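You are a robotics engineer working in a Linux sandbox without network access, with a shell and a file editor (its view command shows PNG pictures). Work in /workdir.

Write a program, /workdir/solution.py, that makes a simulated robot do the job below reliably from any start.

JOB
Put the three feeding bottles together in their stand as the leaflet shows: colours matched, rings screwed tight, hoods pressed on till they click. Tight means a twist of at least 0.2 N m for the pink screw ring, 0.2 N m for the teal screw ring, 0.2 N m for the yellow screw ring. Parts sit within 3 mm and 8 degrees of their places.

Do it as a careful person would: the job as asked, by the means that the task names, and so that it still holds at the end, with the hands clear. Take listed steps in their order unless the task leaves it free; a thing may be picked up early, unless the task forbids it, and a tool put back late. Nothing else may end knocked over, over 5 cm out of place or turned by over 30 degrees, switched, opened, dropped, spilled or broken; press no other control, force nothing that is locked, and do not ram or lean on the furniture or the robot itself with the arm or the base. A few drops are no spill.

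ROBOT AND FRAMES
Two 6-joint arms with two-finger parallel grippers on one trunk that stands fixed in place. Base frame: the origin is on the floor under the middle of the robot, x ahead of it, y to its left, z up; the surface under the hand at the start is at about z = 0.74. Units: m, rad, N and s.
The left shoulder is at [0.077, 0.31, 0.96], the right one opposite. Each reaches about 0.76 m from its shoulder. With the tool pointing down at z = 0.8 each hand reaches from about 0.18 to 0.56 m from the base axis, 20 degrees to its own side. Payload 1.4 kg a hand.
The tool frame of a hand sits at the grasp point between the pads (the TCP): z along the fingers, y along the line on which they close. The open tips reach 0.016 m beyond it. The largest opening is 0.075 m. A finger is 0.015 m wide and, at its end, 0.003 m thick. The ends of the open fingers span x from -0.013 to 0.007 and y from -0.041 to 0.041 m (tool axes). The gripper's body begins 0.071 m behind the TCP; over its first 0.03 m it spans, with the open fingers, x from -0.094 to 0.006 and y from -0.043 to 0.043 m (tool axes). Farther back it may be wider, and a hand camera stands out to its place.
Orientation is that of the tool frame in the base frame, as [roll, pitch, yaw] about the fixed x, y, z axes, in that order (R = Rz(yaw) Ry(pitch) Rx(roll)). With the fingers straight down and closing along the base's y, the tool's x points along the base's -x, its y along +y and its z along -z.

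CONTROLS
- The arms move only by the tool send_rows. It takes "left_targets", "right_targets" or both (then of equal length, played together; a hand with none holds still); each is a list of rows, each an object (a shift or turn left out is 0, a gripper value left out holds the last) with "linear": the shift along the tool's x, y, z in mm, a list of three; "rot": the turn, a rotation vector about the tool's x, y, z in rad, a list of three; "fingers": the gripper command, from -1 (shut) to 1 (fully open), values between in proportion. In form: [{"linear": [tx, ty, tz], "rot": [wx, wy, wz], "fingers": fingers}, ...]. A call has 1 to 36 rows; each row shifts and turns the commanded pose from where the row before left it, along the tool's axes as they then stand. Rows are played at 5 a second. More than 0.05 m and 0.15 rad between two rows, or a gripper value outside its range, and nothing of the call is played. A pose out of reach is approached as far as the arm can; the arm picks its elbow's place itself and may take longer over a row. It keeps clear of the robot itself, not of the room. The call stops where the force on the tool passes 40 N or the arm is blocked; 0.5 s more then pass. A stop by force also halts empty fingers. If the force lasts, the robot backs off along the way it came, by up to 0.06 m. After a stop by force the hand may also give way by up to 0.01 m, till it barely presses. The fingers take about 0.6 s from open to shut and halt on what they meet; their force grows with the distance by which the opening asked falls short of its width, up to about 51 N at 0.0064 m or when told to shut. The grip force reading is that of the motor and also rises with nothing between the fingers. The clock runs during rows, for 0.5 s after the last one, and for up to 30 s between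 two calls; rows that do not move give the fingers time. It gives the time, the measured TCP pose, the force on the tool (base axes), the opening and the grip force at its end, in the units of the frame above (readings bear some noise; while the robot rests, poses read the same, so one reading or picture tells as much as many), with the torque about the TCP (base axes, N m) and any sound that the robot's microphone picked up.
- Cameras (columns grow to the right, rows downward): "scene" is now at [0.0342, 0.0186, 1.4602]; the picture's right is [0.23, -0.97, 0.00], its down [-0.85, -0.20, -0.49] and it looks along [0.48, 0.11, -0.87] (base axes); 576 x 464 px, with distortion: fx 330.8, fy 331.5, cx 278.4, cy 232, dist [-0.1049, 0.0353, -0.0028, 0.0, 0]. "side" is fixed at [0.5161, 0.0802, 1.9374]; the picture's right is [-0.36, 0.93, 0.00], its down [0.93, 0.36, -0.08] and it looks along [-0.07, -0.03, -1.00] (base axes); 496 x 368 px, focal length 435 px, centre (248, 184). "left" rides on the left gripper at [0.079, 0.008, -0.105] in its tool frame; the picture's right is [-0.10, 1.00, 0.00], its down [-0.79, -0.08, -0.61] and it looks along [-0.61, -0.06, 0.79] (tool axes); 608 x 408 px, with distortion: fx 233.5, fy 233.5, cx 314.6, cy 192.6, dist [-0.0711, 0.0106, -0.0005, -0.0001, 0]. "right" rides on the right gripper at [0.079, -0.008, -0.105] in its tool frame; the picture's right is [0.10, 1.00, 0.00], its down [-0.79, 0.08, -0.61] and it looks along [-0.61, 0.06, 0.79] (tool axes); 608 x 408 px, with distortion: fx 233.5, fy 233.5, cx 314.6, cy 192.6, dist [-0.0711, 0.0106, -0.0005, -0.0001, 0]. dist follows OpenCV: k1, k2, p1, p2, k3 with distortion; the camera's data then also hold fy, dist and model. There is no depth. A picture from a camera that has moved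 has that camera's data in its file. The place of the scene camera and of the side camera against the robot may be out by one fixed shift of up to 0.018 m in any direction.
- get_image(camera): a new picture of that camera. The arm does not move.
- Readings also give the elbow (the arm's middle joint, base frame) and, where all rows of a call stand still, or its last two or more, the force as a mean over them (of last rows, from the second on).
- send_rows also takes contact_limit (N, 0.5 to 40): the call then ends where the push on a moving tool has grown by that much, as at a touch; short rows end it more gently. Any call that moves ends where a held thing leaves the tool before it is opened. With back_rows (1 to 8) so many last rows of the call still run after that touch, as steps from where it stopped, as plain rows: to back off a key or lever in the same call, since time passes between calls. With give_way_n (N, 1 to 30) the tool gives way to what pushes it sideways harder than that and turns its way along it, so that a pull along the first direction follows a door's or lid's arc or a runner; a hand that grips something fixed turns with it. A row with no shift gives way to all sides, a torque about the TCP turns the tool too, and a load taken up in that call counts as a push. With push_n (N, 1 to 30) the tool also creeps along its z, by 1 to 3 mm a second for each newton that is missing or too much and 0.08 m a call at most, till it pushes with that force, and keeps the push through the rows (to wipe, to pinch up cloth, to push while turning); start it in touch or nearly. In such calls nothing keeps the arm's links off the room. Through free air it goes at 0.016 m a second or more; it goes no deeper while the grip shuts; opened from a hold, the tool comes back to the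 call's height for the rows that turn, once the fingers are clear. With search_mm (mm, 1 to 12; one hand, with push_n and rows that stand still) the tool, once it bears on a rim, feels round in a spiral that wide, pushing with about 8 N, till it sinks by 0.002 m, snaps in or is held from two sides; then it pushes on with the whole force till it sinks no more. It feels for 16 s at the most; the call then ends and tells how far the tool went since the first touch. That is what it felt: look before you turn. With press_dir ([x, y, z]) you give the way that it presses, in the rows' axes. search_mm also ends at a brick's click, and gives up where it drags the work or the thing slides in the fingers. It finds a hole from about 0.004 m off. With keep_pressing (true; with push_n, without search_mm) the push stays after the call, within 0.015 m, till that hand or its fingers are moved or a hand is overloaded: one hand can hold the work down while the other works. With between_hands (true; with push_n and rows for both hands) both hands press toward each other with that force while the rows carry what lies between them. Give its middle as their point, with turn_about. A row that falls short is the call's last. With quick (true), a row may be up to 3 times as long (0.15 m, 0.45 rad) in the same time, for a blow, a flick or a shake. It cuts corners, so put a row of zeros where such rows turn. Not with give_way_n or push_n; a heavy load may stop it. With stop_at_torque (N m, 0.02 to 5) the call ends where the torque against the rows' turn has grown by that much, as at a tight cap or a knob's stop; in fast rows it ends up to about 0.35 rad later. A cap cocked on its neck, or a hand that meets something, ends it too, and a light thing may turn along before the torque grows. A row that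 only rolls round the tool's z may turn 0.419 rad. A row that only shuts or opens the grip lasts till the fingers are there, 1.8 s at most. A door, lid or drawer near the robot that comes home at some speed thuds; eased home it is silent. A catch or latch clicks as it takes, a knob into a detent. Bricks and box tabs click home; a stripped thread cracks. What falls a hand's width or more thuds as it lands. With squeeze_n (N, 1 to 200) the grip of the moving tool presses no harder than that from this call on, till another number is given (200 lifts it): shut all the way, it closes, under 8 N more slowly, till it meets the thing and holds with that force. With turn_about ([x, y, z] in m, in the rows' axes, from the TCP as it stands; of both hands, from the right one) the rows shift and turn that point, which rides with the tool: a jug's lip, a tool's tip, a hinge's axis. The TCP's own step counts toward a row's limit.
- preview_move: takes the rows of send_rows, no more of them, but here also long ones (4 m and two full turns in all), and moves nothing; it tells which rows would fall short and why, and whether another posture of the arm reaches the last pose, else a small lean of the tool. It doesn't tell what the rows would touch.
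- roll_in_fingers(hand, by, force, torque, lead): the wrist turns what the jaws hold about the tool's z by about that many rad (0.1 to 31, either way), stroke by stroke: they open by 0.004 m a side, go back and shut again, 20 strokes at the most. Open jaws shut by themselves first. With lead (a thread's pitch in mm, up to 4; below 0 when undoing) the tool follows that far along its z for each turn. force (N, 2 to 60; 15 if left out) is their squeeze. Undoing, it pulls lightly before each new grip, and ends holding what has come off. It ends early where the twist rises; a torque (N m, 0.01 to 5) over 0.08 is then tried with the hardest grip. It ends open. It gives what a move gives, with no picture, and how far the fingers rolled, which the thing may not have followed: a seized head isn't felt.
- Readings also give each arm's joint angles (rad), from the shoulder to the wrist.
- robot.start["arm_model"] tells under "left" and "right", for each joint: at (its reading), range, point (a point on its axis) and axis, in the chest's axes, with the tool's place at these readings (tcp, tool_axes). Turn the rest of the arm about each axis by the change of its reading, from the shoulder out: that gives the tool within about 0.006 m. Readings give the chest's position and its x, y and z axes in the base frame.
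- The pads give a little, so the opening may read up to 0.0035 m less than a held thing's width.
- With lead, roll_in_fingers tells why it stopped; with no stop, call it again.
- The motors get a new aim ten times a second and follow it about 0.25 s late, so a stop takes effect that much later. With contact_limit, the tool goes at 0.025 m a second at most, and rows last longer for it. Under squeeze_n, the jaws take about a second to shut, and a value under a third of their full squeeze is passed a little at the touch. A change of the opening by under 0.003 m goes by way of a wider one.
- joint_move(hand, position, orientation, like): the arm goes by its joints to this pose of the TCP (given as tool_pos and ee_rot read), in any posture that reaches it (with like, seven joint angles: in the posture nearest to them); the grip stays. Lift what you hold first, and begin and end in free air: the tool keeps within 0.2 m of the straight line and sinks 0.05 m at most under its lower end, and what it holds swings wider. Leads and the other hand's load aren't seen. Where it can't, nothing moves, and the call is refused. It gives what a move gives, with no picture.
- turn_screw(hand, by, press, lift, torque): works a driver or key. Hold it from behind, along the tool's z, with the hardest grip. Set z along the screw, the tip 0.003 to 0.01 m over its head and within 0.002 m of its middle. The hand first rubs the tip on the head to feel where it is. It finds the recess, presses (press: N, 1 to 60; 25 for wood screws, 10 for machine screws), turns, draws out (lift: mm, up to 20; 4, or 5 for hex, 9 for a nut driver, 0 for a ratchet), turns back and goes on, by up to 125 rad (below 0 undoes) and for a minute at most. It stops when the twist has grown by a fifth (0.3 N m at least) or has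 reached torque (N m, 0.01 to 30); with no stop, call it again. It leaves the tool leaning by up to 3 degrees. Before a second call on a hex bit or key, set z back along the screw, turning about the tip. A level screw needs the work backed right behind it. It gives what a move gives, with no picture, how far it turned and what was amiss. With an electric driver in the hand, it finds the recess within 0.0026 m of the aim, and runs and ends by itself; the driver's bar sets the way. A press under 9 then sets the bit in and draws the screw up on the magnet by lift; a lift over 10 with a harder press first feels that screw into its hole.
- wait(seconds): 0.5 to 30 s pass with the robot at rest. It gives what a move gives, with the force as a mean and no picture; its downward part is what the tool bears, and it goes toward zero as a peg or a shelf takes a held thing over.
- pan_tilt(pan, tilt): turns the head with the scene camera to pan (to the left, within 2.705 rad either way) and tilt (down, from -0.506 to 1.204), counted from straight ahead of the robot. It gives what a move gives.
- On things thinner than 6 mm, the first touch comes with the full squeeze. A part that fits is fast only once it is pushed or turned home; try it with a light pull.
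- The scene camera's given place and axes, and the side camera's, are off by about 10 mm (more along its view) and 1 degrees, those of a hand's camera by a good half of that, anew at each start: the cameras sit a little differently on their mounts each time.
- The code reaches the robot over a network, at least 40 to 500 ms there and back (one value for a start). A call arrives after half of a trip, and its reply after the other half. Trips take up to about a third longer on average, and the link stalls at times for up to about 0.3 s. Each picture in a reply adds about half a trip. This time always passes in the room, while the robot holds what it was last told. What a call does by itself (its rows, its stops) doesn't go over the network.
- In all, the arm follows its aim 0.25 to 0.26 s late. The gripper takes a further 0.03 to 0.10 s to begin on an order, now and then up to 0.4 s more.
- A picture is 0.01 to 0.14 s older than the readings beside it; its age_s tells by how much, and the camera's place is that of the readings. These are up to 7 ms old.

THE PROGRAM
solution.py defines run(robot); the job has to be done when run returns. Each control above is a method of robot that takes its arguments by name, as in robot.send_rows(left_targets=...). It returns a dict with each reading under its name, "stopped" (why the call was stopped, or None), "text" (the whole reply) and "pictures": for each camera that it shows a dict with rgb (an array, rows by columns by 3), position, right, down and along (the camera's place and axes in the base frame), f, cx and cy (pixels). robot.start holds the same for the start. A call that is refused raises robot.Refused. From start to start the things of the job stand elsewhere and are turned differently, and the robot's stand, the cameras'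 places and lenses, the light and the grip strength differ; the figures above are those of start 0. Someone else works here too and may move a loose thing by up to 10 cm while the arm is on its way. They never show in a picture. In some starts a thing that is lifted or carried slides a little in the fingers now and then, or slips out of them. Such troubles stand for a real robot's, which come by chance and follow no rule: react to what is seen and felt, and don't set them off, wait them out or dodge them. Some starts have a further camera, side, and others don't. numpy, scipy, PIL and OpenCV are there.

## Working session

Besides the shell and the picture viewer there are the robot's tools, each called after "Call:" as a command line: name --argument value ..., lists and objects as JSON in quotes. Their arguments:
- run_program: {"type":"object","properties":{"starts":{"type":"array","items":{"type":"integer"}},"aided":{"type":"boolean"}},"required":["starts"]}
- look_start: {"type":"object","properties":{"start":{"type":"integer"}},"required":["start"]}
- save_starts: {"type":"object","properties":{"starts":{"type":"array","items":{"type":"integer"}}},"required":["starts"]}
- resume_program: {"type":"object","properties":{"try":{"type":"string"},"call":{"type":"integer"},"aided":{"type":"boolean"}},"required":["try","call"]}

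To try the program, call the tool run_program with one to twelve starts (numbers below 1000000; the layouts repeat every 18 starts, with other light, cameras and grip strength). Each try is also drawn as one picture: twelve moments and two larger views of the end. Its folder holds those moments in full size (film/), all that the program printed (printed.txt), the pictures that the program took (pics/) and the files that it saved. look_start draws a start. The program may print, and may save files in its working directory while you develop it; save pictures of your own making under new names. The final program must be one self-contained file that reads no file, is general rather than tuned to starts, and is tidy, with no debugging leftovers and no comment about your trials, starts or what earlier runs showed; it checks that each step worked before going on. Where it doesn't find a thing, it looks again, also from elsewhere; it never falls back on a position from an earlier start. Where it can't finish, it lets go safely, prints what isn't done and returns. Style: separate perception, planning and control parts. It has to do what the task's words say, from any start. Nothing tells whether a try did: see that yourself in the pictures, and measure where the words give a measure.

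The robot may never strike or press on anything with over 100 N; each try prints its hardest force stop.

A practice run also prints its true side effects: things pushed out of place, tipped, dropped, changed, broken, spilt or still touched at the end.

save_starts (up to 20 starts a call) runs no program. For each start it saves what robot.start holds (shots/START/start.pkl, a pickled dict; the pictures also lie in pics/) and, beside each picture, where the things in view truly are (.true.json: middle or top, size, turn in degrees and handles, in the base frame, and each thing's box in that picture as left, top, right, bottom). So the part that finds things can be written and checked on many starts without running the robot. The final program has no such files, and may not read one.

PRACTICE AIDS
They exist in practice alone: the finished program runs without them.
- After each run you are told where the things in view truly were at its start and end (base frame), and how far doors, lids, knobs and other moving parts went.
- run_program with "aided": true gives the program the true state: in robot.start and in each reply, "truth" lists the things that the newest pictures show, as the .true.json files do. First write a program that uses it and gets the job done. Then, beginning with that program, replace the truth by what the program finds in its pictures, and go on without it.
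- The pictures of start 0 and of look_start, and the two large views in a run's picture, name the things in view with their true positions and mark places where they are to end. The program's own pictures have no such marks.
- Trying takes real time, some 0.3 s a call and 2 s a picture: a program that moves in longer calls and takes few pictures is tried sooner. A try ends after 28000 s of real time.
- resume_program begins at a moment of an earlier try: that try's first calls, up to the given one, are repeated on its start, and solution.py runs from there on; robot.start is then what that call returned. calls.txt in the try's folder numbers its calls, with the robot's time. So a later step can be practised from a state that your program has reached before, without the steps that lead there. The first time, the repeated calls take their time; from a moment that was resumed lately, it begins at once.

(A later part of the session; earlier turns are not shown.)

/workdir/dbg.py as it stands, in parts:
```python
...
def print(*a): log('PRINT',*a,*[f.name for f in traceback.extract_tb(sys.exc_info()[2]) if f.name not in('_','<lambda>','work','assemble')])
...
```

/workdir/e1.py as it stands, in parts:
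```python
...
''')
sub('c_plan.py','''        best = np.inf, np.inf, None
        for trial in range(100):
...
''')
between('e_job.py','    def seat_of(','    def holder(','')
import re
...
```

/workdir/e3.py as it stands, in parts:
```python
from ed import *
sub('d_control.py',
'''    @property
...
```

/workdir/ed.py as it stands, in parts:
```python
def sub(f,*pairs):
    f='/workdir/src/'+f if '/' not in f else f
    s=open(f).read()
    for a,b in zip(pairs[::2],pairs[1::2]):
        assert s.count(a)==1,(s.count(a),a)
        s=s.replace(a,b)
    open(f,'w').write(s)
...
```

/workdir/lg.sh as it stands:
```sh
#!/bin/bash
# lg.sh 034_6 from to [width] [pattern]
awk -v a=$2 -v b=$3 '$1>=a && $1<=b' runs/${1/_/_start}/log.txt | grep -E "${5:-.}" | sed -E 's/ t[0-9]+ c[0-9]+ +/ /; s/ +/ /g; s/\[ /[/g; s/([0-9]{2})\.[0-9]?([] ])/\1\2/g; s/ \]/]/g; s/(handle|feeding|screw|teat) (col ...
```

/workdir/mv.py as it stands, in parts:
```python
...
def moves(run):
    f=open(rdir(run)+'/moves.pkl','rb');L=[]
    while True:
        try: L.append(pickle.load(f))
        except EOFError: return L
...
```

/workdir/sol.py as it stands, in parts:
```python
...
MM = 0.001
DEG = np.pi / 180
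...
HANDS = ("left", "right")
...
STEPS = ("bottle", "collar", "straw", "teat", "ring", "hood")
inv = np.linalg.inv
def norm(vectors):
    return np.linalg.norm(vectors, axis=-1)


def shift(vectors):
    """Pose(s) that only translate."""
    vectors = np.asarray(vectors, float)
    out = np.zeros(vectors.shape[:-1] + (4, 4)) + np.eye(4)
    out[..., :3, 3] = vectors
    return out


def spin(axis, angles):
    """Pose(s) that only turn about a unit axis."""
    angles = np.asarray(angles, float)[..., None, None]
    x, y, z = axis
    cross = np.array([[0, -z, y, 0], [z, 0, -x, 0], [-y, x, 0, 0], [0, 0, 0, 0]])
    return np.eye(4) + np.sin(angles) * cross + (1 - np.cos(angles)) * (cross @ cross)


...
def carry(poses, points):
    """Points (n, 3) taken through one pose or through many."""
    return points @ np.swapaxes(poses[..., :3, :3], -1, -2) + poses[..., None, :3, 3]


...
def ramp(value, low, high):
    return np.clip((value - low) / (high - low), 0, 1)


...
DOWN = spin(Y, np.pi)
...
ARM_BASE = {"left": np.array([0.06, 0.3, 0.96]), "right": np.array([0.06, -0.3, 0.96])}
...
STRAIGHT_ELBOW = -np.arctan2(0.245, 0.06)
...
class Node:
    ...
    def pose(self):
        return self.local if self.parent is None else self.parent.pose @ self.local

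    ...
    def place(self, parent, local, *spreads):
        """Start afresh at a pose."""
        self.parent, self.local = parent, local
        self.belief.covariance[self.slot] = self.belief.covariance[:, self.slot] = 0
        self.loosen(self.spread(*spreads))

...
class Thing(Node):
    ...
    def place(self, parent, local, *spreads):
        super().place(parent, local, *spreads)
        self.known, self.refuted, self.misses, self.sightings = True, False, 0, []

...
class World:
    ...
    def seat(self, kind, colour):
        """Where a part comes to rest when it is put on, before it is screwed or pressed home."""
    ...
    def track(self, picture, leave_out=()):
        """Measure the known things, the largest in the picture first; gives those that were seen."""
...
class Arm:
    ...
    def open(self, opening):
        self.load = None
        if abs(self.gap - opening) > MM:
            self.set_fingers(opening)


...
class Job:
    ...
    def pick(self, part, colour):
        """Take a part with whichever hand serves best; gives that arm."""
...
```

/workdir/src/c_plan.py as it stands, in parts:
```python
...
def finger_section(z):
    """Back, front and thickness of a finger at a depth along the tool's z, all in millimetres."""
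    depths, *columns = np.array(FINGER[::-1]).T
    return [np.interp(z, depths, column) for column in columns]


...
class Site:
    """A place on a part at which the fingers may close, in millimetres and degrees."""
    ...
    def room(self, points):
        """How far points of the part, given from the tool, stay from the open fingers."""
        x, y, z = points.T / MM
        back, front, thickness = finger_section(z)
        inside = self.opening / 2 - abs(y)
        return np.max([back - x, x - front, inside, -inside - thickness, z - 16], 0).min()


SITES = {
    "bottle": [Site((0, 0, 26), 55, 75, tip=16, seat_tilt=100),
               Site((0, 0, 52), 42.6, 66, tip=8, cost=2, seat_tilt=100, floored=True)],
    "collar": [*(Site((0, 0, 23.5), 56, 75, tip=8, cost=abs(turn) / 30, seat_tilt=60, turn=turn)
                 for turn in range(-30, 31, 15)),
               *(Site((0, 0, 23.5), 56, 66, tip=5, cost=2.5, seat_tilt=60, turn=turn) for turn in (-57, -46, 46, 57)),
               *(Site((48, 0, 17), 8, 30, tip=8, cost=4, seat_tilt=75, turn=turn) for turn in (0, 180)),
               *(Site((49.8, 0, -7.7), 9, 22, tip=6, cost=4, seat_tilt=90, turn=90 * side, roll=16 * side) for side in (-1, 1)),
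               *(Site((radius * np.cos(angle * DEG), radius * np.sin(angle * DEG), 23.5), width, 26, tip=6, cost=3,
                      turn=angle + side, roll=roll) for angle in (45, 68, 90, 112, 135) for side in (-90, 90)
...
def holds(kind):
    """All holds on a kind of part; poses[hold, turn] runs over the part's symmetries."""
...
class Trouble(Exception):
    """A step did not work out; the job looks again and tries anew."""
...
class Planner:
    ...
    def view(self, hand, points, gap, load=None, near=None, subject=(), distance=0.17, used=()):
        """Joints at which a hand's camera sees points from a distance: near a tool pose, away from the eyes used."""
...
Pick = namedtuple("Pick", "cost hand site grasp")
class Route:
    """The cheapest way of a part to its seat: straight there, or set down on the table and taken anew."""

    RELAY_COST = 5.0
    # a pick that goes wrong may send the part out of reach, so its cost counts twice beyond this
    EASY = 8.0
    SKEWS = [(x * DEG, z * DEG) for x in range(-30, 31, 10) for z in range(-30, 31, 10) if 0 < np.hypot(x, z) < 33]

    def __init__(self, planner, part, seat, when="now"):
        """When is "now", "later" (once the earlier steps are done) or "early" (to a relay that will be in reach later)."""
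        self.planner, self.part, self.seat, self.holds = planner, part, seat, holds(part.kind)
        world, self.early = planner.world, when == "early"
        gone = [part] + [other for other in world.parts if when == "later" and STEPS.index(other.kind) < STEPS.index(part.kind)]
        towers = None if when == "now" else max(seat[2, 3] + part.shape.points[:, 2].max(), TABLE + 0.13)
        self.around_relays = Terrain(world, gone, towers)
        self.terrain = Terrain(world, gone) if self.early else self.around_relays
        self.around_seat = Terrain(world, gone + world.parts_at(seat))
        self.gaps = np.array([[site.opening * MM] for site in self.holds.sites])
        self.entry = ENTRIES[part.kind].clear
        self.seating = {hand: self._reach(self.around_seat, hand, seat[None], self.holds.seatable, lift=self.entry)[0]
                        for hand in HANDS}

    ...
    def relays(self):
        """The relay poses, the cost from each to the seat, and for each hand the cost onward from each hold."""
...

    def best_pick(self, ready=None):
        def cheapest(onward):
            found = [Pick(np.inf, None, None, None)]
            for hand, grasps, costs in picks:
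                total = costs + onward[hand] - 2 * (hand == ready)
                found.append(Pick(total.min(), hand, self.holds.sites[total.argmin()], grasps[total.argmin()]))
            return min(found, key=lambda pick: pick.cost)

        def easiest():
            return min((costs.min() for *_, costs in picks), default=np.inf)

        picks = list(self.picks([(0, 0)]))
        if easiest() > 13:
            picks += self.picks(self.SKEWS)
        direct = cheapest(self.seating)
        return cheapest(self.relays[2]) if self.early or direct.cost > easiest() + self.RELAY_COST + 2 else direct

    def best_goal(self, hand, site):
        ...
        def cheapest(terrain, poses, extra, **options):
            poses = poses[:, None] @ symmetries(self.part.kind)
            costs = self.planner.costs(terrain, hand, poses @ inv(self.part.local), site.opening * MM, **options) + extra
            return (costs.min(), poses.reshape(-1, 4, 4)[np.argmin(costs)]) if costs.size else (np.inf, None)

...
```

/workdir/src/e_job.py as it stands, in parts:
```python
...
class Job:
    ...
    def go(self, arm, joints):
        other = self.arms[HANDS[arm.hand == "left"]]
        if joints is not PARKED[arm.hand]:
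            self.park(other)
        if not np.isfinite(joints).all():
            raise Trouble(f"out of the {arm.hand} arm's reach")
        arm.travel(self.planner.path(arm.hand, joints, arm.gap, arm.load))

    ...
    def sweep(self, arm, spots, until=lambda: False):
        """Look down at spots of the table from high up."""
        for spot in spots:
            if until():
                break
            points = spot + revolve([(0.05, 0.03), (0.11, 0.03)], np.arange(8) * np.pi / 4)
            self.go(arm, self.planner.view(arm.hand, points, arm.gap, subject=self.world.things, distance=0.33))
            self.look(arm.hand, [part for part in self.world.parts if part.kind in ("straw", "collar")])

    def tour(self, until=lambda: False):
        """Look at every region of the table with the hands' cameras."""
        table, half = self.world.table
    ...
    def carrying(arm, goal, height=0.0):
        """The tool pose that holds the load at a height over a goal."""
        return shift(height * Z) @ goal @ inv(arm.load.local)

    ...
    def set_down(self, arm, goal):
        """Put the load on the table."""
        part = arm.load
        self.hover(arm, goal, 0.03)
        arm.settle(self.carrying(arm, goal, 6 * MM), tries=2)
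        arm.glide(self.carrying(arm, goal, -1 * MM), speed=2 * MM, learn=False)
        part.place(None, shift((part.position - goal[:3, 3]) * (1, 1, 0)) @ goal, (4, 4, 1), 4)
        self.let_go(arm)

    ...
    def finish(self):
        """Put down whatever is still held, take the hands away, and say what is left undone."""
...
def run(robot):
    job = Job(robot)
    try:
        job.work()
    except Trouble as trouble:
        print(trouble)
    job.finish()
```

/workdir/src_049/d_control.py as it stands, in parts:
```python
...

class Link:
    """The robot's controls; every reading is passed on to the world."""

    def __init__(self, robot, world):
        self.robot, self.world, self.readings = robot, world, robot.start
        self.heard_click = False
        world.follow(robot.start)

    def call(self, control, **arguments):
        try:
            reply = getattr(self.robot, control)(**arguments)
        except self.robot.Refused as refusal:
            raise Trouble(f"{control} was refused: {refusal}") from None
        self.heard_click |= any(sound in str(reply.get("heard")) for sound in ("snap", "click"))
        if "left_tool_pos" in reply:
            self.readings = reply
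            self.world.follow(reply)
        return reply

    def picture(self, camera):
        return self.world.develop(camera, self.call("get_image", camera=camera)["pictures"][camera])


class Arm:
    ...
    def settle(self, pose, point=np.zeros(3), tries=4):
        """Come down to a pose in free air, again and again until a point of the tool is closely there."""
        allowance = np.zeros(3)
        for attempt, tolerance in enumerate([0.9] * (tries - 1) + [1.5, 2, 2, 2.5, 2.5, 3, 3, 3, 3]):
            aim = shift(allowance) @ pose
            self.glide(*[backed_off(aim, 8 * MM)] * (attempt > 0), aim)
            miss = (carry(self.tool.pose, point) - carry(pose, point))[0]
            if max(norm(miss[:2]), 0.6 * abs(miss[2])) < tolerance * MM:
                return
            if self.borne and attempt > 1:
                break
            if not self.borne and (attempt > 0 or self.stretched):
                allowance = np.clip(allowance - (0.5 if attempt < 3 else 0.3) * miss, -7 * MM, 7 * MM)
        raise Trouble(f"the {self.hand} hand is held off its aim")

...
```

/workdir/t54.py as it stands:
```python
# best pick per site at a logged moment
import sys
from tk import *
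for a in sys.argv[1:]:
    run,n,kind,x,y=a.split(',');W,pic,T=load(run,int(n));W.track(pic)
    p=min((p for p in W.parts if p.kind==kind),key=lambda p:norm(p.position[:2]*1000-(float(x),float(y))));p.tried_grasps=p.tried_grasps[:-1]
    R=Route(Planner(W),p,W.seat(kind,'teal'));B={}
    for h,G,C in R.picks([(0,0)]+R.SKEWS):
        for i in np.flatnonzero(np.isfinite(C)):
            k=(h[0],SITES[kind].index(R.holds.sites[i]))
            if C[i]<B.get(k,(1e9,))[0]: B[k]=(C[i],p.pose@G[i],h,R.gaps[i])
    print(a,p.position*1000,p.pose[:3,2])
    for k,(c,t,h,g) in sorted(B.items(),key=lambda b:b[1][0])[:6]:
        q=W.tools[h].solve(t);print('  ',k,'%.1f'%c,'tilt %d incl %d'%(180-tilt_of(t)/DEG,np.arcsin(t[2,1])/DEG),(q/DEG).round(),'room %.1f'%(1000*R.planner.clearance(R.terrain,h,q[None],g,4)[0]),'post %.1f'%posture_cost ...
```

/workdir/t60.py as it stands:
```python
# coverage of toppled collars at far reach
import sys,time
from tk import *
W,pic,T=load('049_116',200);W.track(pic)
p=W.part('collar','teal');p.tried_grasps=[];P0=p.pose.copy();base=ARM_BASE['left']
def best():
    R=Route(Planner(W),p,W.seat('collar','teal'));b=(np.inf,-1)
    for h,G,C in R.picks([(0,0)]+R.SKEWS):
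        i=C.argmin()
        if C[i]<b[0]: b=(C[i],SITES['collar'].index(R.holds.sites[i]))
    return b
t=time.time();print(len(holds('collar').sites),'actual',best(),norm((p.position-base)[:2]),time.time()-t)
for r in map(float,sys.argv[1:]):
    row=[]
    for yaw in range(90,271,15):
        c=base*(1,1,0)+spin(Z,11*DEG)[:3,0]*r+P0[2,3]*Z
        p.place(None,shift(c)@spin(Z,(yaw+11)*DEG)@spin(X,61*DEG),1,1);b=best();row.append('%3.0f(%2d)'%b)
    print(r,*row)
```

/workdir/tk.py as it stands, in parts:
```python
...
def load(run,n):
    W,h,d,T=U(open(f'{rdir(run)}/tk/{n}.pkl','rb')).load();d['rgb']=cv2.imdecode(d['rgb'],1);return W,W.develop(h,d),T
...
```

```bash
cd /workdir; python3 - <<'E'
from ed import *
sub('c_plan.py','''               *(Site((radius * np.cos(angle * DEG)''','''               *(Site((50.5, 0, 11), 8, 34, tip=6, cost=4, turn=turn * side) for turn in (28, 55, 125, 152) for side in (-1, 1)),
               *(Site((radius * np.cos(angle * DEG)''',
'''        return np.max([back - x, x - front, inside, -inside - thickness, z - 16], 0).min()
''','''        return np.max([back - x, x - front, inside, -inside - thickness, z - 16], 0).min()

    def pinched(self, points, margin):
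        """The width of what lies between the pads, were these larger by a margin all round."""
        x, y, z = points.T / MM
        back, front, _ = finger_section(z)
        between = (abs(y) < self.opening / 2) & (np.max([back - x, x - front, z - 16], 0) < margin)
        return np.ptp(y[between]) if between.any() else 0.0
''',
'''        world, self.early = planner.world, when == "early"
''','''        world, self.early, self.later = planner.world, when == "early", when == "later"
''','''if when == "later" and STEPS''','''if self.later and STEPS''',
'''    def best_pick(self, ready=None):
''','''    def pinches(self, hand, count=200000):
        """Picks by any thin bit of the part, to fetch it from where no proper hold reaches."""
        part, random, site = self.part, self.planner.random, Site((0, 0, 0), 8, 30, tip=6)
        body = carry(part.pose, self.holds.body[:: 1 + len(self.holds.body) // 4000])
        heading = np.arctan2(*(part.position - ARM_BASE[hand])[1::-1])
        aside, tilt, roll = random.uniform((-0.8, 0, -1), (0.8, 1.25, 1), (count, 3)).T
        tools = (shift(random.choice(body, count)) @ spin(Z, heading + aside) @ spin(Y, -tilt) @ DOWN @ spin(Z, roll)
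                 @ shift(-site.contact))
        costs = self.planner.costs(self.terrain, hand, tools, site.opening * MM)
        for index in np.flatnonzero(costs < 30)[:3000]:
            points, grasp = carry(inv(tools[index]), body), inv(part.pose) @ tools[index]
            room, width = site.room(points), site.pinched(points, -2)
            if room > 2 and width > 4:
                x, y, z = grasp[:3, 1]
                there = replace(site, at=tuple(carry(grasp, site.contact)[0] / MM), width=width,
                                turn=np.arctan2(-x, y) / DEG, roll=np.arcsin(z) / DEG)
                flaws = 6 * ramp(room, 8, 2) + site.pinched(points, 4) - width
                yield Pick(self.PINCH_COST + 2 * (costs[index] + flaws), hand, there, grasp)

    def best_pick(self, ready=None):
''','''        return cheapest(self.relays[2]) if self.early or direct.cost > easiest() + self.RELAY_COST + 2 else direct
''','''        best = cheapest(self.relays[2]) if self.early or direct.cost > easiest() + self.RELAY_COST + 2 else direct
        if best.cost < self.PINCH_COST + 25 or self.later:
            return best
        nearer = min(HANDS, key=lambda hand: norm(self.part.position - ARM_BASE[hand]))
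        return min([best, *self.pinches(nearer)], key=lambda pick: pick.cost)
''','''    RELAY_COST = 5.0
''','''    RELAY_COST, PINCH_COST = 5.0, 30.0
''')
E
python3 build.py; python3 t60.py 0.74 0.755 0.77; python3 t54.py 049_116,182,collar,790,444 049_116,200,collar,797,456 049_117,206,collar,684,588 049_117,229,collar,656,590 049_115,135,collar,734,488 | cut -c1-110; cat > t61.py <<'E'
import sys,time
from tk import *
W,pic,T=load('049_116',200);W.track(pic)
p=W.part('collar','teal');p.tried_grasps=[];P0=p.pose.copy();base=ARM_BASE['left']
for r in map(float,sys.argv[1:]):
    row=[];t=time.time()
    for yaw in range(90,271,15):
        c=base*(1,1,0)+spin(Z,11*DEG)[:3,0]*r+P0[2,3]*Z
        p.place(None,shift(c)@spin(Z,(yaw+11)*DEG)@spin(X,61*DEG),1,1);R=Route(Planner(W),p,W.seat('collar','teal'))
        L=sorted(R.pinches('left'),key=lambda p:p.cost);row.append('%3.0f(w%d n%d)'%(L[0].cost,L[0].site.width,len(L)) if L else '-')
    print(r,*row,time.time()-t)
E
python3 t61.py 0.74 0.755 0.77 0.785
```

```text
637 actual (np.float64(64.37446590009378), 19) 0.7549525953504566 3.468825578689575
0.74 inf(-1)  59(26)  38(27)  42(21)  31(19)  14(26)  25(14)  19(14)  19(14)  19(31)  12(31)  12(31)   6(25)
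0.755 inf(-1) inf(-1)  64(38)  55(38)  47(19)  32(19)  25(14)  22(14)  23(10)  20(10)  18(31)  13(31)  12(25)
0.77 inf(-1) inf(-1) inf(-1) inf(-1)  64(14)  41(14)  31(14)  28(10)  24(10)  21(10)  31(31)  23(31)  31(25)
049_116,182,collar,790,444 [789.8 445.  767.2] [-0. -0.  1.]
   ('l', 19) 8.8 tilt 60 incl 0 [ 15.  75. -38.  -6.  -9.   6.] room 8.3 post 0.0
   ('l', 10) 27.6 tilt 55 incl 11 [ 12.  79. -52.   9.   2.  13.] room 19.0 post 1.0
   ('l', 20) 54.7 tilt 62 incl 27 [ 21.  86. -62.  15. -42.  60.] room 6.0 post 6.5
049_116,200,collar,797,456 [798.6 456.3 755.6] [0.3 0.8 0.5]
   ('l', 19) 64.4 tilt 54 incl -34 [ 15.  89. -65.  14.  11. -51.] room 4.3 post 8.8
049_117,206,collar,684,588 [684.7 588.5 765.9] [-0. -0.  1.]
   ('l', 7) 5.1 tilt 60 incl 0 [ 33.  78. -49.  12. -39.  28.] room 19.0 post 0.8
   ('l', 4) 10.4 tilt 61 incl 14 [ 33.  79. -50.  14. -43.  48.] room 19.0 post 1.2
   ('l', 8) 10.4 tilt 49 incl 6 [ 27.  73. -45.  15. -12.  20.] room 18.7 post 0.1
   ('l', 5) 14.2 tilt 49 incl -14 [ 22.  75. -49.  19.  21. -38.] room 11.0 post 0.5
   ('l', 6) 15.2 tilt 55 incl -14 [ 19.  76. -49.  18.  34. -46.] room 11.0 post 0.8
   ('l', 22) 16.2 tilt 41 incl -16 [ 25.  75. -53.  29.  12. -39.] room 26.0 post 1.1
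049_117,229,collar,656,590 [656.8 589.9 755.2] [ 0.1 -0.8  0.6]
   ('l', 45) 7.9 tilt 63 incl -34 [ 38.  71. -29.  -2. -44. -10.] room 11.0 post 0.5
   ('l', 39) 8.3 tilt 64 incl -34 [ 37.  72. -32.  -2. -43. -11.] room 11.0 post 0.5
   ('l', 33) 15.5 tilt 66 incl -34 [ 37.  73. -33.  -5. -43. -13.] room 6.0 post 0.5
   ('l', 36) 21.5 tilt 66 incl -34 [ 37.  73. -33.  -5. -43. -13.] room 6.0 post 0.5
   ('l', 8) 23.6 tilt 49 incl 0 [ 18.  73. -41.  17.  30. -28.] room 11.0 post 0.2
   ('l', 27) 24.4 tilt 52 incl -12 [ 33.  78. -54.  24. -31.  13.] room 26.0 post 1.6
049_115,135,collar,734,488 [734.2 487.8 766.2] [-0. -0.  1.]
   ('l', 2) 1.7 tilt 60 incl 0 [ 11.  78. -48.   3.  24. -15.] room 21.8 post 0.3
   ('l', 1) 1.8 tilt 60 incl 0 [ 14.  74. -38.  -5.   9.  -5.] room 21.2 post 0.0
   ('l', 0) 2.7 tilt 60 incl 0 [ 17.  73. -38.  -5.  -7.   4.] room 19.0 post 0.0
   ('l', 10) 4.7 tilt 48 incl 0 [ 10.  72. -43.  17.  21. -20.] room 26.0 post 0.0
   ('l', 3) 6.6 tilt 61 incl -5 [ 10.  79. -49.   4.  28. -23.] room 15.8 post 0.5
   ('l', 6) 11.3 tilt 61 incl -3 [ 19.  73. -37.  -6. -12.   3.] room 19.0 post 0.0
0.74  48(w9 n68)  54(w10 n33)  48(w8 n30)  46(w6 n75)  39(w6 n199)  38(w6 n402)  37(w6 n645)  36(w6 n846)  37(w6 n967)  37(w6 n944)  37(w9 n744)  39(w8 n572)  39(w7 n403) 22.071890830993652
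0.755 - - -  69(w9 n19)  48(w7 n62)  43(w6 n138)  38(w6 n235)  37(w6 n334)  37(w6 n408)  37(w6 n419)  42(w9 n331)  42(w7 n204)  40(w6 n97) 14.204699754714966
0.77 - - -  85(w11 n2)  58(w7 n20)  46(w6 n59)  43(w7 n90)  38(w6 n144)  37(w7 n174)  39(w6 n152)  43(w7 n90)  51(w10 n30)  63(w7 n5) 8.560486078262329
0.785 - - - - -  59(w8 n10)  49(w6 n33)  44(w6 n41)  41(w6 n49)  48(w9 n29)  64(w10 n4) - - 6.6444220542907715
```

```bash
cd /workdir; ./lg.sh 049_117 992 1050 200 | cut -c1-200 | head -50; echo; ./lg.sh 049_120 775 800 240 | head -24; echo; ./lg.sh 049_123 374 382 300
```

```text
992 push [-0. -0. -1. 0. 0. 0.] [0. 1. -1.8] F [-2.2 0.3 0.4] T [-0.02, -0.03, 0.01] 0.0542
994 put done hood [569 124 897] y111 t0 -
994 PRINT The hood of the teal bottle: done
994 TASK hood [788 -300 765] y0 t0 - -> yellow MB 336
997 look right 2 d [0.2 -0.3 0.7] bad
999 look right 2 d [-0.2 -0.2 -0.5] bad
999 pick right hood [788 -299 765] y0 t0 - site 1 cost 43 tilt 60 incl -30 [0. 86 -57 2. 10 -41]
1000 settle 1 [-0.1 0.2 -1.4] F [-3.7 0.7 0.3] 
1001 settle 1 [-0. 0.6 0.9] F [-1.4 -0.5 0.7] 
1002 grip 0.0545 [2.1 -0.2 3.]
1003 glide [-1. 0.5 -7.1] F [4.4 0.4 -1.8] hood [782 -291 787] y3 t29 - gap 0.0507
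1004 look right 1 d [0. -0. -0.] bad HELD [10 0.1 9.3] [-47 -1.7 -32]
1004 relay [680 -436 766]
1006 look right 1 d [0. 0. -0.] bad HELD [10 0.3 9.7] [-46 -2.4 -32]
1011 settle 5 [3. -0.9 3.9] F [-0.2 -0.4 3.5] hood [683 -437 776] y-44 t2 -
1011 PRINT The hood of the yellow bottle: the right hand is held off its aim set_down settle
1011 TASK hood [683 -437 776] y-44 t2 - -> yellow MB 336
1011 relay [680 -436 766]
1013 look right 1 d [0. 0. 0.] bad HELD [10 0.4 9.9] [-46 -2.7 -33]
1016 settle 3 [1.8 -1. 4.] F [-0.2 -1.3 2.6] hood [682 -437 776] y-44 t1 -
1016 PRINT The hood of the yellow bottle: the right hand is held off its aim set_down settle
1016 TASK hood [682 -437 776] y-44 t1 - -> yellow MB 336
1016 relay [680 -436 766]
1018 look right 1 d [0. -0. -0.] bad HELD [9.9 0.4 9.8] [-46 -2.9 -33]
1021 settle 3 [4.4 -1.9 6.5] F [-0.2 0.4 3.2] hood [684 -438 778] y-44 t1 -
1021 PRINT The hood of the yellow bottle: the right hand is held off its aim set_down settle
1021 TASK hood [684 -438 778] y-44 t1 - -> yellow MB 336
1021 relay [680 -436 766]
1023 look right 1 d [-0. -0. 0.] bad HELD [9.9 0.4 9.9] [-46 -3.1 -33]
1026 settle 3 [5. -1.2 7.2] F [-0.8 -0.1 2.9] hood [685 -437 779] y-44 t2 -
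1026 PRINT The hood of the yellow bottle: the right hand is held off its aim set_down settle
1026 TASK hood [685 -437 779] y-44 t2 - -> yellow MB 336
1026 relay [680 -436 766]
1027 ! {'stopped in row 4 (right hand)': 'the held thing left the tool; the commanded pose is now the measured one'}
1028 grip 0.0162 [-0.3 0.2 -0.7]
1028 PRINT The hood of the yellow bottle: the yellow hood slid in the fingers set_down hover go travel follow send _check_load
1028 TASK hood [678 -435 787] y-44 t1 - -> yellow MB 336
1028 relay [680 -436 766]
1030 grip 0.0 [-0.6 0.8 -1.4]
1030 PRINT The hood of the yellow bottle: the yellow hood slipped out of the fingers set_down hover go travel follow send _check_load
1030 FIND ['yellow hood']
1033 look scene 13 d bad
1033 found hood [638 -403 773] y-123 t18 -
1035 look right 8 d [-0.5 -0.2 -0.5] bad
1037 look right 9 d [0.1 -0.1 0.5] bad
1039 look right 11 d [0.1 0.1 0.5] bad
1041 look right 2 d [-0. 0.1 -0.1] bad
1041 TASK hood [641 -407 771] y-122 t9 - -> yellow MB 336
1043 look right 2 d [0.2 -0. 0.4] bad
1046 look right 2 d [0. -0.2 0.2] bad

775 settle 3 [-0. -0.3 0.7] F [-0.4 0.2 0.7] hood [470 307 912] y44 t0 true [461 299 912] y-46 t1
776 glide [0.2 -0.3 2.1] F [-0.5 -0.1 0.8] hood [470 307 904] y44 t0 true [461 299 903] y-46 t1 gap 0.0538
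777 ! {'heard': 'snap'}
777 push [-0. -0. -7. 0. 0. 0.] [-3.9 -0.3 -2.1] F [0.6 0.5 5.7] T [-0.02, -0.06, 0.03] 0.0538
778 push [-0. -0. -1. 0. 0. 0.] [-2.6 -0.7 -1.1] F [-1.2 -0.5 0.6] T [0.02, 0.05, 0.0] 0.0538
780 put done hood [470 307 897] y44 t0 true [459 299 898] y-46 t0
780 PRINT The hood of the pink bottle: done
780 TASK hood [712 -100 765] y0 t0 - -> teal MB 318
784 look right 1 d [-0.3 0.1 -0.7] bad
786 look right 1 d [-1.7 -1.1 -3.2] bad
786 pick right hood [714 -99 765] y0 t0 - site 0 cost 8.4 tilt 42 incl 0 [18 80 -57 27 -7. 8.]
791 ! {'stopped in row 9 (right hand)': 'the force on the tool passed its limit at 40 N (the readings are from after the stop); the commanded pose is now the measured one'}
791 settle 5 [-23 -8. -25] F [0.8 -0.4 0.] 
791 PRINT The hood of the teal bottle: stopped in row 9 (right hand): the force on the tool passed its limit at 40 N (the readings are from after the stop); the commanded pose is now the measured one pick close_on settle glide follow
791 TASK hood [714 -99 765] y0 t0 - -> teal MB 318
794 look right 1 d [-0.5 -0.1 -1.3] bad
796 look right 2 d [0.4 0.2 0.5] bad
796 pick right hood [716 -101 765] y0 t0 - site 0 cost 5.4 tilt 48 incl 0 [12 78 -53 22 24 -24]

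374 settle 2 [0.6 -0.4 0.2] F [-0.1 0.4 0.7] 
375 grip 0.033 [0.1 -0. 0.5]
376 glide [3. -0.3 1.] F [0.4 0.2 -1.5] teat [309 298 790] y14 t1 true [311 292 791] y126 t1 gap 0.033
377 look left 10 d [0. 0.3 0.2] bad HELD [-1.8 0. 1.3] [-6.2 -0.1 -57]
378 ! {'left hand out of reach, approached as far as the arm can': "row 6 (row 6: the arm would meet the robot's body; short by 0.007 m and 0.017 rad)"}
379 PRINT The teat of the pink bottle: the left arm fell short aim go travel follow send
379 TASK teat [265 270 861] y15 t15 true [267 264 862] y125 t15 -> pink MB 327
381 look left 12 d [-0. 0.1 -0.7] bad HELD [-1.8 0.1 1.3] [-6.2 -0.2 -57]
381 put [457 308 891] tilt 6 bottle [457 308 807] y-22 t0 true [459 300 808] y-112 t0
```

```bash
cd /workdir; python3 mv.py 049_120 785 793; grep -n "force on" runs/047_start91/log.txt | cut -c1-40; python3 - <<'E'
import pickle,glob,numpy as np
from sol import STRAIGHT_ELBOW,DEG
M=pickle.load(open('runs/049_start120/moves.pkl','rb'));print(type(M),M[0] if isinstance(M,list) else M)
E
cat mv.py
```

```text
785 r travel q [ 18  76 -61  30  -7   5] mv [ 99  99 -99  99 -99  99] lag [  3 -15 -14  -8  -7   6]
787 r settle q [ 18  78 -59  24  -7   5] mv [  1  38  42 -98   0   2] lag [  5  14   2 -12  -8   6]
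788 r settle q [ 19  78 -59  24  -7   6] mv [ 4  6 -8 -7 -3  4] lag [ 4 14 -5  5 -7  5]
789 r settle q [ 19  78 -57  24  -7   6] mv [ 1 -4 36 -4  0  1] lag [  5   9 -26   4  -8   5]
790 r settle q [ 19  81 -63  27  -8   6] mv [  4  44 -90  52  -8   2] lag [  3   1 -29   9  -1   4]
791 r settle q [ 19  79 -58  29  -8   6] mv [  0 -35  81  37  -1   7] lag [   4   53 -150   -7    5   -5]
792 r travel q [  5  72 -49   8  28 -27] mv [-99 -99  99 -99  99 -99] lag [ -6  53 -62  65   2 -15]
238:360 t758 c157    ! {'stopped in row 
240:360 t758 c157 PRINT The teat of the 
<class 'tuple'> (2, 'left', ['run', 'work', 'survey', 'travel', 'follow'], array([0.52264632, 0.09932908, 0.21996711, 1.24984243, 0.00894905,
       0.51907397]), array([0.52310503, 0.09918932, 0.22012141, 1.24982379, 0.00894829,
       0.5195327 ]), array([[-0.004, -0.009, -0.015, -0.005, -0.008, -0.012],
       [ 0.004,  0.014,  0.002,  0.009,  0.008,  0.003]]), array([[ 5.20005216e-01,  6.35126375e-02,  2.00104232e-01,
         1.23128984e+00,  7.21275510e-03,  4.87051755e-01],
       [ 5.16485239e-01,  1.35225964e-02,  1.91554287e-01,
         1.20531509e+00,  3.75823843e-03,  4.50019275e-01],
       [ 5.14684016e-01, -4.89531534e-02,  1.80865367e-01,
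         1.17285514e+00, -5.62449777e-04,  4.03722225e-01],
       [ 5.07603735e-01, -1.11412065e-01,  1.70175491e-01,
         1.14041953e+00, -1.30794435e-03,  3.57421036e-01],
       [ 5.05802308e-01, -1.73850601e-01,  1.59485355e-01,
         1.10802380e+00, -2.01283835e-03,  3.11118718e-01],
       [ 5.04000956e-01, -2.36265285e-01,  1.48795666e-01,
         1.07568311e+00, -2.71756176e-03,  2.64818340e-01],
       [ 5.02199783e-01, -2.98653343e-01,  1.38107041e-01,
         1.04341177e+00, -5.62129916e-03,  2.18522565e-01],
       [ 5.00398905e-01, -3.61011721e-01,  1.27420166e-01,
         1.01122358e+00, -6.32326374e-03,  1.72234375e-01],
       [ 4.98598405e-01, -4.23338690e-01,  1.16735532e-01,
         9.79130895e-01, -7.02273226e-03,  1.25955891e-01],
       [ 4.96798373e-01, -4.85632398e-01,  1.06053676e-01,
         9.47145250e-01, -7.71904438e-03,  7.96894350e-02],
       [ 4.95223787e-01, -5.40111211e-01,  9.67096762e-02,
         9.19253622e-01, -8.32527488e-03,  3.92176566e-02],
       [ 4.94099370e-01, -5.79007972e-01,  9.00370942e-02,
         8.99389448e-01, -8.75636188e-03,  1.03166209e-02],
       [ 4.93424835e-01, -6.02339522e-01,  8.60342318e-02,
         8.87495140e-01, -9.01419327e-03, -7.02102573e-03],
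       [ 4.93200000e-01, -6.10115984e-01,  8.47000000e-02,
         8.83534303e-01, -9.10000000e-03, -1.28000000e-02]]), array([ 0.49490993, -0.60450462,  0.08738109,  0.89377182, -0.01129009,
       -0.00724219]), array([ 0.5, -0.1,  0.4]))
from tk import *
def moves(run):
    f=open(rdir(run)+'/moves.pkl','rb');L=[]
    while True:
        try: L.append(pickle.load(f))
        except EOFError: return L
I=lambda v:(np.asarray(v)*1000).round().astype(int)
if __name__=='__main__':
    import sys
    for n,h,st,r0,c0,leads,C,r1,F in moves(sys.argv[1]):
        if int(sys.argv[2])<=n<=int(sys.argv[3]): print(n,h[0],[s for s in st if s in('settle','travel','glide','grip','open','push')][0],'q',(r1/DEG).round().astype(int),'mv',I(r1-r0).clip(-99,99),'lag',I(C[-1]-r1),*(['L',I(leads[0]),I(leads[1])] if len(sys.argv)>4 else []))
```

```bash
cd /workdir; python3 - <<'E'
from mv import *
for d in sorted(glob.glob('runs/04[79]_start*')+glob.glob('runs/039_start*')):
    run=d[5:].replace('start','')
    o=[]
    for n,h,st,r0,c0,leads,C,r1,F in moves(run):
        b=C[:,2].min()-STRAIGHT_ELBOW
        if b<0.2: o.append('%d:%s %.2f/%.2f'%(n,'>'.join(s[:5] for s in st[-4:-1]),b,r1[2]-STRAIGHT_ELBOW))
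    if o: print(run,len(o),*o[:6],sep=' | ')
E
sed -n '/def solve/,/return/p' src/b_see.py; sed -n '/^def inverse/,/^def /p;/^def arm_joints/,/^def /p' src/a_base.py | head -40; grep -n "^def " src/a_base.py | tr '\n' ' '
```

```text
039_54 | 6 | 157:look_>go>trave 0.18/0.67 | 271:look_>go>trave 0.14/0.41 | 293:pick>go>trave 0.14/0.31 | 303:hover>go>trave 0.17/2.10 | 567:grip_>go>trave 0.14/0.35 | 580:grip_>go>trave 0.14/0.35
039_55 | 6 | 530:look_>go>trave 0.15/0.96 | 547:grip_>go>trave 0.18/0.40 | 564:grip_>go>trave 0.14/0.39 | 577:grip_>go>trave 0.16/0.59 | 617:aim>go>trave 0.14/1.71 | 697:look_>go>trave 0.16/0.51
039_57 | 4 | 492:aim>go>trave 0.17/1.55 | 738:lower>settl>glide 0.13/0.27 | 739:lower>settl>glide 0.13/0.27 | 740:lower>settl>glide 0.13/0.29
039_59 | 4 | 284:aim>go>trave 0.20/1.31 | 322:look_>go>trave 0.17/0.47 | 421:grip_>go>trave 0.14/1.87 | 681:pick>go>trave 0.13/0.37
039_60 | 2 | 77:aim>go>trave 0.18/0.91 | 227:aim>go>trave 0.19/1.74
039_61 | 17 | 366:look_>go>trave 0.19/0.58 | 416:look_>go>trave 0.15/0.49 | 470:grip_>go>trave 0.18/0.53 | 484:grip_>go>trave 0.17/0.52 | 667:grip_>go>trave 0.15/0.34 | 781:grip_>go>trave 0.16/0.13
039_62 | 4 | 159:look_>go>trave 0.15/0.54 | 213:hover>go>trave 0.16/2.45 | 266:look_>go>trave 0.14/0.68 | 503:grip_>go>trave 0.12/0.37
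039_63 | 13 | 67:look_>go>trave 0.15/0.35 | 305:hover>go>trave 0.19/1.62 | 369:look_>go>trave 0.18/0.44 | 395:pick>go>trave 0.17/0.38 | 462:look_>go>trave 0.18/0.37 | 676:grip_>go>trave 0.17/0.18
039_65 | 2 | 175:look_>go>trave 0.16/0.59 | 464:look_>go>trave 0.15/0.50
039_68 | 3 | 143:hover>go>trave 0.16/0.76 | 287:look_>go>trave 0.14/0.46 | 635:grip_>go>trave 0.18/1.64
039_69 | 4 | 100:hover>go>trave 0.14/0.50 | 394:aim>go>trave 0.17/1.47 | 416:look_>go>trave 0.15/0.18 | 419:look_>go>trave 0.19/0.21
047_103 | 4 | 105:aim>go>trave 0.13/1.87 | 548:grip_>go>trave 0.17/0.46 | 558:grip_>go>trave 0.15/0.44 | 572:grip_>go>trave 0.15/0.46
047_104 | 1 | 818:look_>go>trave 0.13/0.61
047_105 | 2 | 257:look_>go>trave 0.20/0.41 | 765:aim>go>trave 0.19/2.33
047_106 | 10 | 160:look_>go>trave 0.19/0.53 | 172:aim>go>trave 0.18/0.45 | 175:hover>go>trave 0.20/0.42 | 275:hover>go>trave 0.19/1.71 | 347:park>go>trave 0.16/1.43 | 439:aim>go>trave 0.18/0.45
047_107 | 8 | 66:pick>go>trave 0.18/0.54 | 123:hover>go>trave 0.18/0.75 | 148:aim>go>trave 0.13/0.67 | 494:grip_>go>trave 0.15/1.81 | 532:grip_>go>trave 0.16/0.46 | 558:grip_>go>trave 0.14/0.48
047_90 | 6 | 153:look_>go>trave 0.16/0.44 | 220:look_>go>trave 0.15/0.65 | 251:pick>go>trave 0.19/0.37 | 472:grip_>go>trave 0.17/0.32 | 536:grip_>go>trave 0.14/0.77 | 656:look_>go>trave 0.16/0.56
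047_91 | 9 | 160:hover>go>trave 0.14/0.73 | 254:hover>go>trave 0.17/0.52 | 360:close>settl>glide 0.11/0.38 | 503:grip_>go>trave 0.18/1.81 | 558:grip_>go>trave 0.13/0.40 | 573:grip_>go>trave 0.15/0.43
047_92 | 3 | 235:aim>go>trave 0.19/1.12 | 310:aim>go>trave 0.19/1.48 | 746:look_>go>trave 0.13/0.47
047_94 | 5 | 245:aim>go>trave 0.20/2.40 | 519:aim>go>trave 0.18/1.64 | 733:look_>go>trave 0.17/0.56 | 760:close>settl>glide 0.18/0.26 | 763:close>settl>glide 0.18/0.27
047_97 | 6 | 597:grip_>go>trave 0.17/0.51 | 612:grip_>go>trave 0.14/0.49 | 647:grip_>go>trave 0.15/0.56 | 736:grip_>go>trave 0.18/0.46 | 898:grip_>go>trave 0.14/0.36 | 923:grip_>go>trave 0.19/0.40
047_98 | 9 | 87:look_>go>trave 0.18/0.51 | 136:look_>go>trave 0.13/0.67 | 292:look_>go>trave 0.14/0.59 | 451:look_>go>trave 0.18/0.49 | 655:grip_>go>trave 0.16/0.42 | 720:grip_>go>trave 0.20/0.56
047_99 | 6 | 78:pick>go>trave 0.20/0.41 | 331:assem>pick>glide 0.03/0.18 | 439:lower>settl>glide 0.05/0.22 | 580:look_>go>trave 0.14/0.95 | 582:grip_>go>trave 0.17/0.49 | 674:grip_>go>trave 0.16/0.41
049_114 | 1 | 662:look_>go>trave 0.15/0.63
049_115 | 5 | 451:grip_>go>trave 0.15/0.52 | 597:grip_>go>trave 0.14/0.45 | 630:grip_>go>trave 0.16/0.43 | 750:grip_>go>trave 0.18/0.37 | 940:look_>go>trave 0.20/0.61
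049_116 | 5 | 157:look_>go>trave 0.14/0.55 | 170:aim>go>trave 0.18/1.06 | 482:grip_>go>trave 0.14/0.35 | 505:grip_>go>trave 0.17/0.33 | 766:hover>go>trave 0.15/0.60
049_117 | 21 | 68:look_>go>trave 0.19/0.49 | 181:hover>go>trave 0.17/0.62 | 266:aim>go>trave 0.17/0.89 | 360:hover>go>trave 0.17/1.65 | 461:hover>go>trave 0.16/0.11 | 464:lower>settl>glide 0.18/0.31
049_118 | 2 | 584:look_>go>trave 0.15/0.67 | 696:hover>go>trave 0.15/0.84
049_119 | 4 | 182:look_>go>trave 0.18/0.56 | 238:look_>go>trave 0.20/0.56 | 477:look_>go>trave 0.15/0.47 | 804:look_>go>trave 0.16/0.87
049_120 | 4 | 785:pick>go>trave 0.18/0.26 | 790:close>settl>glide 0.17/0.24 | 791:close>settl>glide 0.13/0.32 | 795:pick>go>trave 0.13/0.36
049_121 | 2 | 307:hover>go>trave 0.14/1.80 | 915:aim>go>trave 0.18/0.76
049_122 | 5 | 239:look_>go>trave 0.14/0.39 | 338:look_>go>trave 0.15/0.54 | 592:grip_>go>trave 0.18/1.65 | 753:look_>go>trave 0.19/0.62 | 806:look_>go>trave 0.18/0.59
049_123 | 6 | 121:aim>go>trave 0.20/1.04 | 146:aim>go>trave 0.13/0.46 | 157:look_>go>trave 0.17/0.51 | 236:look_>go>trave 0.13/0.49 | 576:grip_>go>trave 0.20/1.75 | 746:hover>go>trave 0.15/0.71
049_124 | 5 | 221:aim>go>trave 0.19/1.07 | 301:hover>go>trave 0.18/1.05 | 397:hover>go>trave 0.15/2.21 | 520:look_>go>trave 0.16/1.10 | 614:grip_>go>trave 0.16/0.43
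049_125 | 5 | 163:hover>go>trave 0.17/0.74 | 366:look_>go>trave 0.14/0.58 | 555:grip_>go>trave 0.14/0.47 | 580:look_>go>trave 0.20/0.63 | 795:hover>go>trave 0.14/0.27
    def solve(self, tools):
        return solve_joints(inv(self.parent.pose) @ tools)
37:def norm(vectors): 41:def shift(vectors): 49:def spin(axis, angles): 57:def small_move(delta): 64:def delta_of(pose): 69:def about(point, motion): 74:def carry(poses, points): 79:def adjoint(pose): 87:def tilt_of(pose): 91:def yaw_of(pose): 95:def wrap(angle, period=2 * np.pi): 99:def ramp(value, low, high): 103:def resample(values, at, wanted): 107:def combine(*choices): 134:def link_frames(joints): 143:def solve_joints(tools): 160:def joint_lines(frames): 165:def yielding(joints, point, wrench): 172:def gravity_torques(joints): 197:def revolve(profile, angles): 201:def solid(profile, at=(0, 0), **looks): 205:def hoop(profile): 209:def block(xs, ys, zs, **looks): 213:def rod(path, radius): 219:def slab(length, width, heights, corner, **looks): 226:def tray(length, width, fixtures): 268:def finger_pieces(gap, sections): 276:def gripper_shape(gap): 310:def usual_rests(kind): 
```

```bash
cd /workdir; sed -n 1,36p src/a_base.py; grep -n "\.rgb\|rgb" src/b_see.py; ./lg.sh 049_119 716 735 170 | head -20; ./lg.sh 049_124 733 752 170 | head -14; ./lg.sh 049_118 768 790 170 | head -24
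```

```text
"""Put three feeding bottles together in their stand, in the order of the leaflet.

Models      geometry, arm kinematics and the shapes of the robot and of the things
Perception  colour classes, outline fitting, and one Kalman filter over things, arms and cameras
Planning    a height map for collisions; grasps, views, relay spots and paths
Control     arm motion with friction compensation, pressing and gripping
Job         the steps of the leaflet, each one checked before the next

Lengths are in metres unless given with MM; poses are 4 x 4 matrices in the base frame.
"""
from collections import Counter, namedtuple
from copy import copy
from dataclasses import dataclass, replace
from functools import cached_property, lru_cache
from itertools import permutations, product

import cv2
import numpy as np
from scipy import ndimage
from scipy.spatial.transform import Rotation

# ======================================================================================
# Models: geometry
# ======================================================================================

MM = 0.001
DEG = np.pi / 180
X, Y, Z = np.eye(3)
TABLE = 0.74
HANDS = ("left", "right")
COLOURS = ("pink", "teal", "yellow")
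STEPS = ("bottle", "collar", "straw", "teat", "ring", "hood")

inv = np.linalg.inv


43:        rgb = np.asarray(data["rgb"], np.uint8)
44:        u, v, self.valid = undistortion(rgb.shape[1], rgb.shape[0], data["f"], data.get("fy", data["f"]),
46:        self.rgb = cv2.remap(rgb, u, v, cv2.INTER_CUBIC, borderMode=cv2.BORDER_REPLICATE)
48:        smooth = cv2.GaussianBlur(self.rgb.astype(np.float32), (0, 0), 0.7)
86:        extract.rgb = extract.lab = None
716 twisted -27 (False,) before 537 - true [452 309 808] y74 t0 true [479 187 754] y100 t0
717 look left 4 d [0.3 0.8 0.2] bad white_teat(0.9 0.32 0.7 0)
717 handles -0.9 true [452 308 825] y99 t0
717 PRINT The ring of the yellow bottle: done, 537 degrees down its thread
717 TASK hood [423 -74 769] y0 t0 - -> yellow MB 326
719 look left 4 d [-0.4 -0.1 -0.2] bad
722 look left 3 d [0.3 0.3 -0.1] bad
722 pick left hood [423 -74 769] y0 t0 - site 0 cost -1.0 tilt 30 incl 0 [-44 53 -8. 17 -8. 13]
725 settle 3 [-0.5 -1.2 2.3] F [-1.4 0.9 0.9] 
728 settle 3 [0.1 -1.2 3.1] F [0.7 -0.8 1.6] 
728 PRINT The hood of the yellow bottle: the left hand is held off its aim pick close_on settle
728 TASK hood [423 -162 769] y0 t1 true [421 -174 770] y-90 t0 -> pink MB 326
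731 look left 3 d [-1.6 -0.9 -0.4] bad
733 look left 4 d [0.5 0.8 -0.3] bad
733 pick left hood [423 -162 769] y0 t1 true [421 -174 770] y-90 t0 site 0 cost -1.0 tilt 30 incl 0 [-52 69 -40 32 -1. 0.]
744 settle 12 [1.4 -3.8 4.4] F [2. 0.2 1.4] ring [530 191 894] y137 t1 true [537 188 895] y123 t1
744 PRINT The ring of the pink bottle: the left hand is held off its aim put_on lower settle
744 TASK ring [530 191 894] y137 t1 true [537 188 895] y123 t1 -> pink MB 332
746 look left 14 d [-0.3 -0.5 -0.1] bad white_teat(0.9 0.48 0.8 1) HELD [0.9 0.1 16] [-19 -0.2 -53]
746 put [529 195 873] tilt 20 bottle [529 195 808] y-34 t1 true [535 192 808] y-119 t0
748 look left 14 d [0. 0.4 -0.] bad HELD [0.9 0.1 16] [-19 -0.2 -53]
751 settle 3 [-0.1 0.5 -1.4] F [-0.2 0.2 -0.1] ring [529 195 888] y137 t1 true [536 192 889] y123 t0
752 glide [0.2 0.5 2.1] F [0.8 -1. -0.7] ring [529 195 875] y137 t0 true [536 192 875] y123 t0 gap 0.0542
771 settle 4 [0.9 0.3 0.3] F [0.4 1.8 1.1] hood [247 257 911] y63 t0 true [256 256 912] y-9 t1
772 glide [1.5 2.4 2.5] F [1.7 2.3 0.3] hood [247 259 904] y63 t1 true [257 258 904] y-9 t1 gap 0.0541
773 push [-0. -0. -7. 0. 0. 0.] [0.7 0.3 1.5] F [-0.3 0. 7.1] T [-0.13, 0.12, 0.0] 0.0541
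774 push [-0. -0. -9.9 0. 0. 0.] [-0. -0.7 -0.1] F [0.2 0.3 10] T [-0.09, 0.14, 0.01] 0.0541
775 push [-0. -0. -9.9 0. 0. 0.] [-0.1 -0.7 -0.2] F [0.3 -0.2 10] T [-0.09, 0.14, 0.03] 0.0541
776 push [-0. -0. -9.9 0. 0. 0.] [-0.1 -0.7 -0.3] F [-1. -0.4 9.7] T [-0.08, 0.14, -0.03] 0.0541
777 push [-0. -0. -1. 0. 0. 0.] [1.6 2.1 2.6] F [-0.6 -2.2 3.5] T [-0.05, 0.05, -0.01] 0.0541
778 MOVED hood [257 258 904] t1 [262 265 899] t17 let_go open set_fingers
779 put done hood [246 257 897] y63 t0 true [262 265 899] y-11 t17
782 look right 6 d [0.7 0.2 0.7] bad
782 seat True 0.30 ASKEW [253 260 901] t9 hood [245 257 897] y63 t0 true [262 265 899] y-11 t17
784 look right 4 d [-0.2 0.1 0.2] bad
784 seat True 0.03 ASKEW [255 262 900] t14 hood [245 257 897] y63 t0 true [262 265 899] y-11 t17
784 PRINT The hood of the pink bottle: the pink hood is not in its seat check_seated
784 TASK hood [255 262 900] y64 t15 true [262 265 899] y-11 t17 -> pink MB 328
787 look left 10 d [-0.6 0.2 -0.6] bad
789 look left 9 d [-0.3 -0.4 -0.2] bad
789 pick left hood [253 266 900] y64 t16 true [262 265 899] y-11 t17 site 0 cost 2.5 tilt 26 incl -2 [-44 -9. 51 56 25 79]
790 settle 1 [0.6 0.1 -0.4] F [0.3 0.2 0.6] 
```

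```bash
cd /workdir; sed -n 38,52p src/b_see.py; sed -n 82,90p src/b_see.py; python3 - <<'E'
from ed import *
sub('c_plan.py','count=200000','count=50000','(costs < 30)[:3000]','(costs < 30)[:800]',
'''        return min([best, *self.pinches(nearer)], key=lambda pick: pick.cost)
''','''        return min([best] + [pick for _ in range(4) for pick in self.pinches(nearer)], key=lambda pick: pick.cost)
''')
sub('d_control.py','''class Link:
''','''class HeldOff(Trouble):
    """A hand does not get to its aim, most often because it rests on something."""


class Link:
''','''raise Trouble(f"the {self.hand} hand is held off its aim")''','''raise HeldOff(f"the {self.hand} hand is held off its aim")''')
sub('e_job.py','''        """Put the load on the table."""
''','''        """Put the load on the table, which it meets early if it has slid down in the fingers."""
''','''        arm.settle(self.carrying(arm, goal, 6 * MM), tries=2)
''','''        with suppress(HeldOff):
            arm.settle(self.carrying(arm, goal, 6 * MM), tries=2)
''','''            self.go(arm, self.planner.view(arm.hand, points, arm.gap, subject=self.world.things, distance=0.33))
''','''            try:
                self.go(arm, self.planner.view(arm.hand, points, arm.gap, subject=self.world.things, distance=0.33))
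            except Trouble as trouble:
                print(f"Looking round: {trouble}")
''','''        print(trouble)
    job.finish()''','''        print(trouble)
    finally:
        job.finish()''')
sub('a_base.py','from copy import copy\n','from contextlib import suppress\nfrom copy import copy\n')
E
python3 build.py; python3 ps.py 039 straw,hood,teat,ring | awk '{c=substr($8,2)+0; if (c>30) print}' | tail -30
```

```text
    def __init__(self, data, camera):
        self.camera = camera
        self.focal = data["f"]
        self.centre = np.array([data["cx"], data["cy"]]) + BORDER
        rgb = np.asarray(data["rgb"], np.uint8)
        u, v, self.valid = undistortion(rgb.shape[1], rgb.shape[0], data["f"], data.get("fy", data["f"]),
                                        data["cx"], data["cy"], tuple(data.get("dist", [0] * 5)))
        self.rgb = cv2.remap(rgb, u, v, cv2.INTER_CUBIC, borderMode=cv2.BORDER_REPLICATE)
        self.size = np.array(self.valid.shape[::-1])
        smooth = cv2.GaussianBlur(self.rgb.astype(np.float32), (0, 0), 0.7)
        self.lab = cv2.cvtColor(smooth / 255, cv2.COLOR_RGB2Lab) * np.float32([0.7, 1, 1])
        self.classes = self._classify(*cv2.split(cv2.log(smooth + 6)))
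        self.classes["grey edge"] = np.minimum(np.hypot(*np.gradient(self.lab[..., 0])), 2) * self.classes["grey"]


    def extract(self, colours):
        """A light copy that holds nothing but some of the colour classes."""
        extract = copy(self)
        extract.rgb = extract.lab = None
        extract.classes = {colour: self.classes[colour] for colour in colours}
        return extract

    def project(self, points):
```

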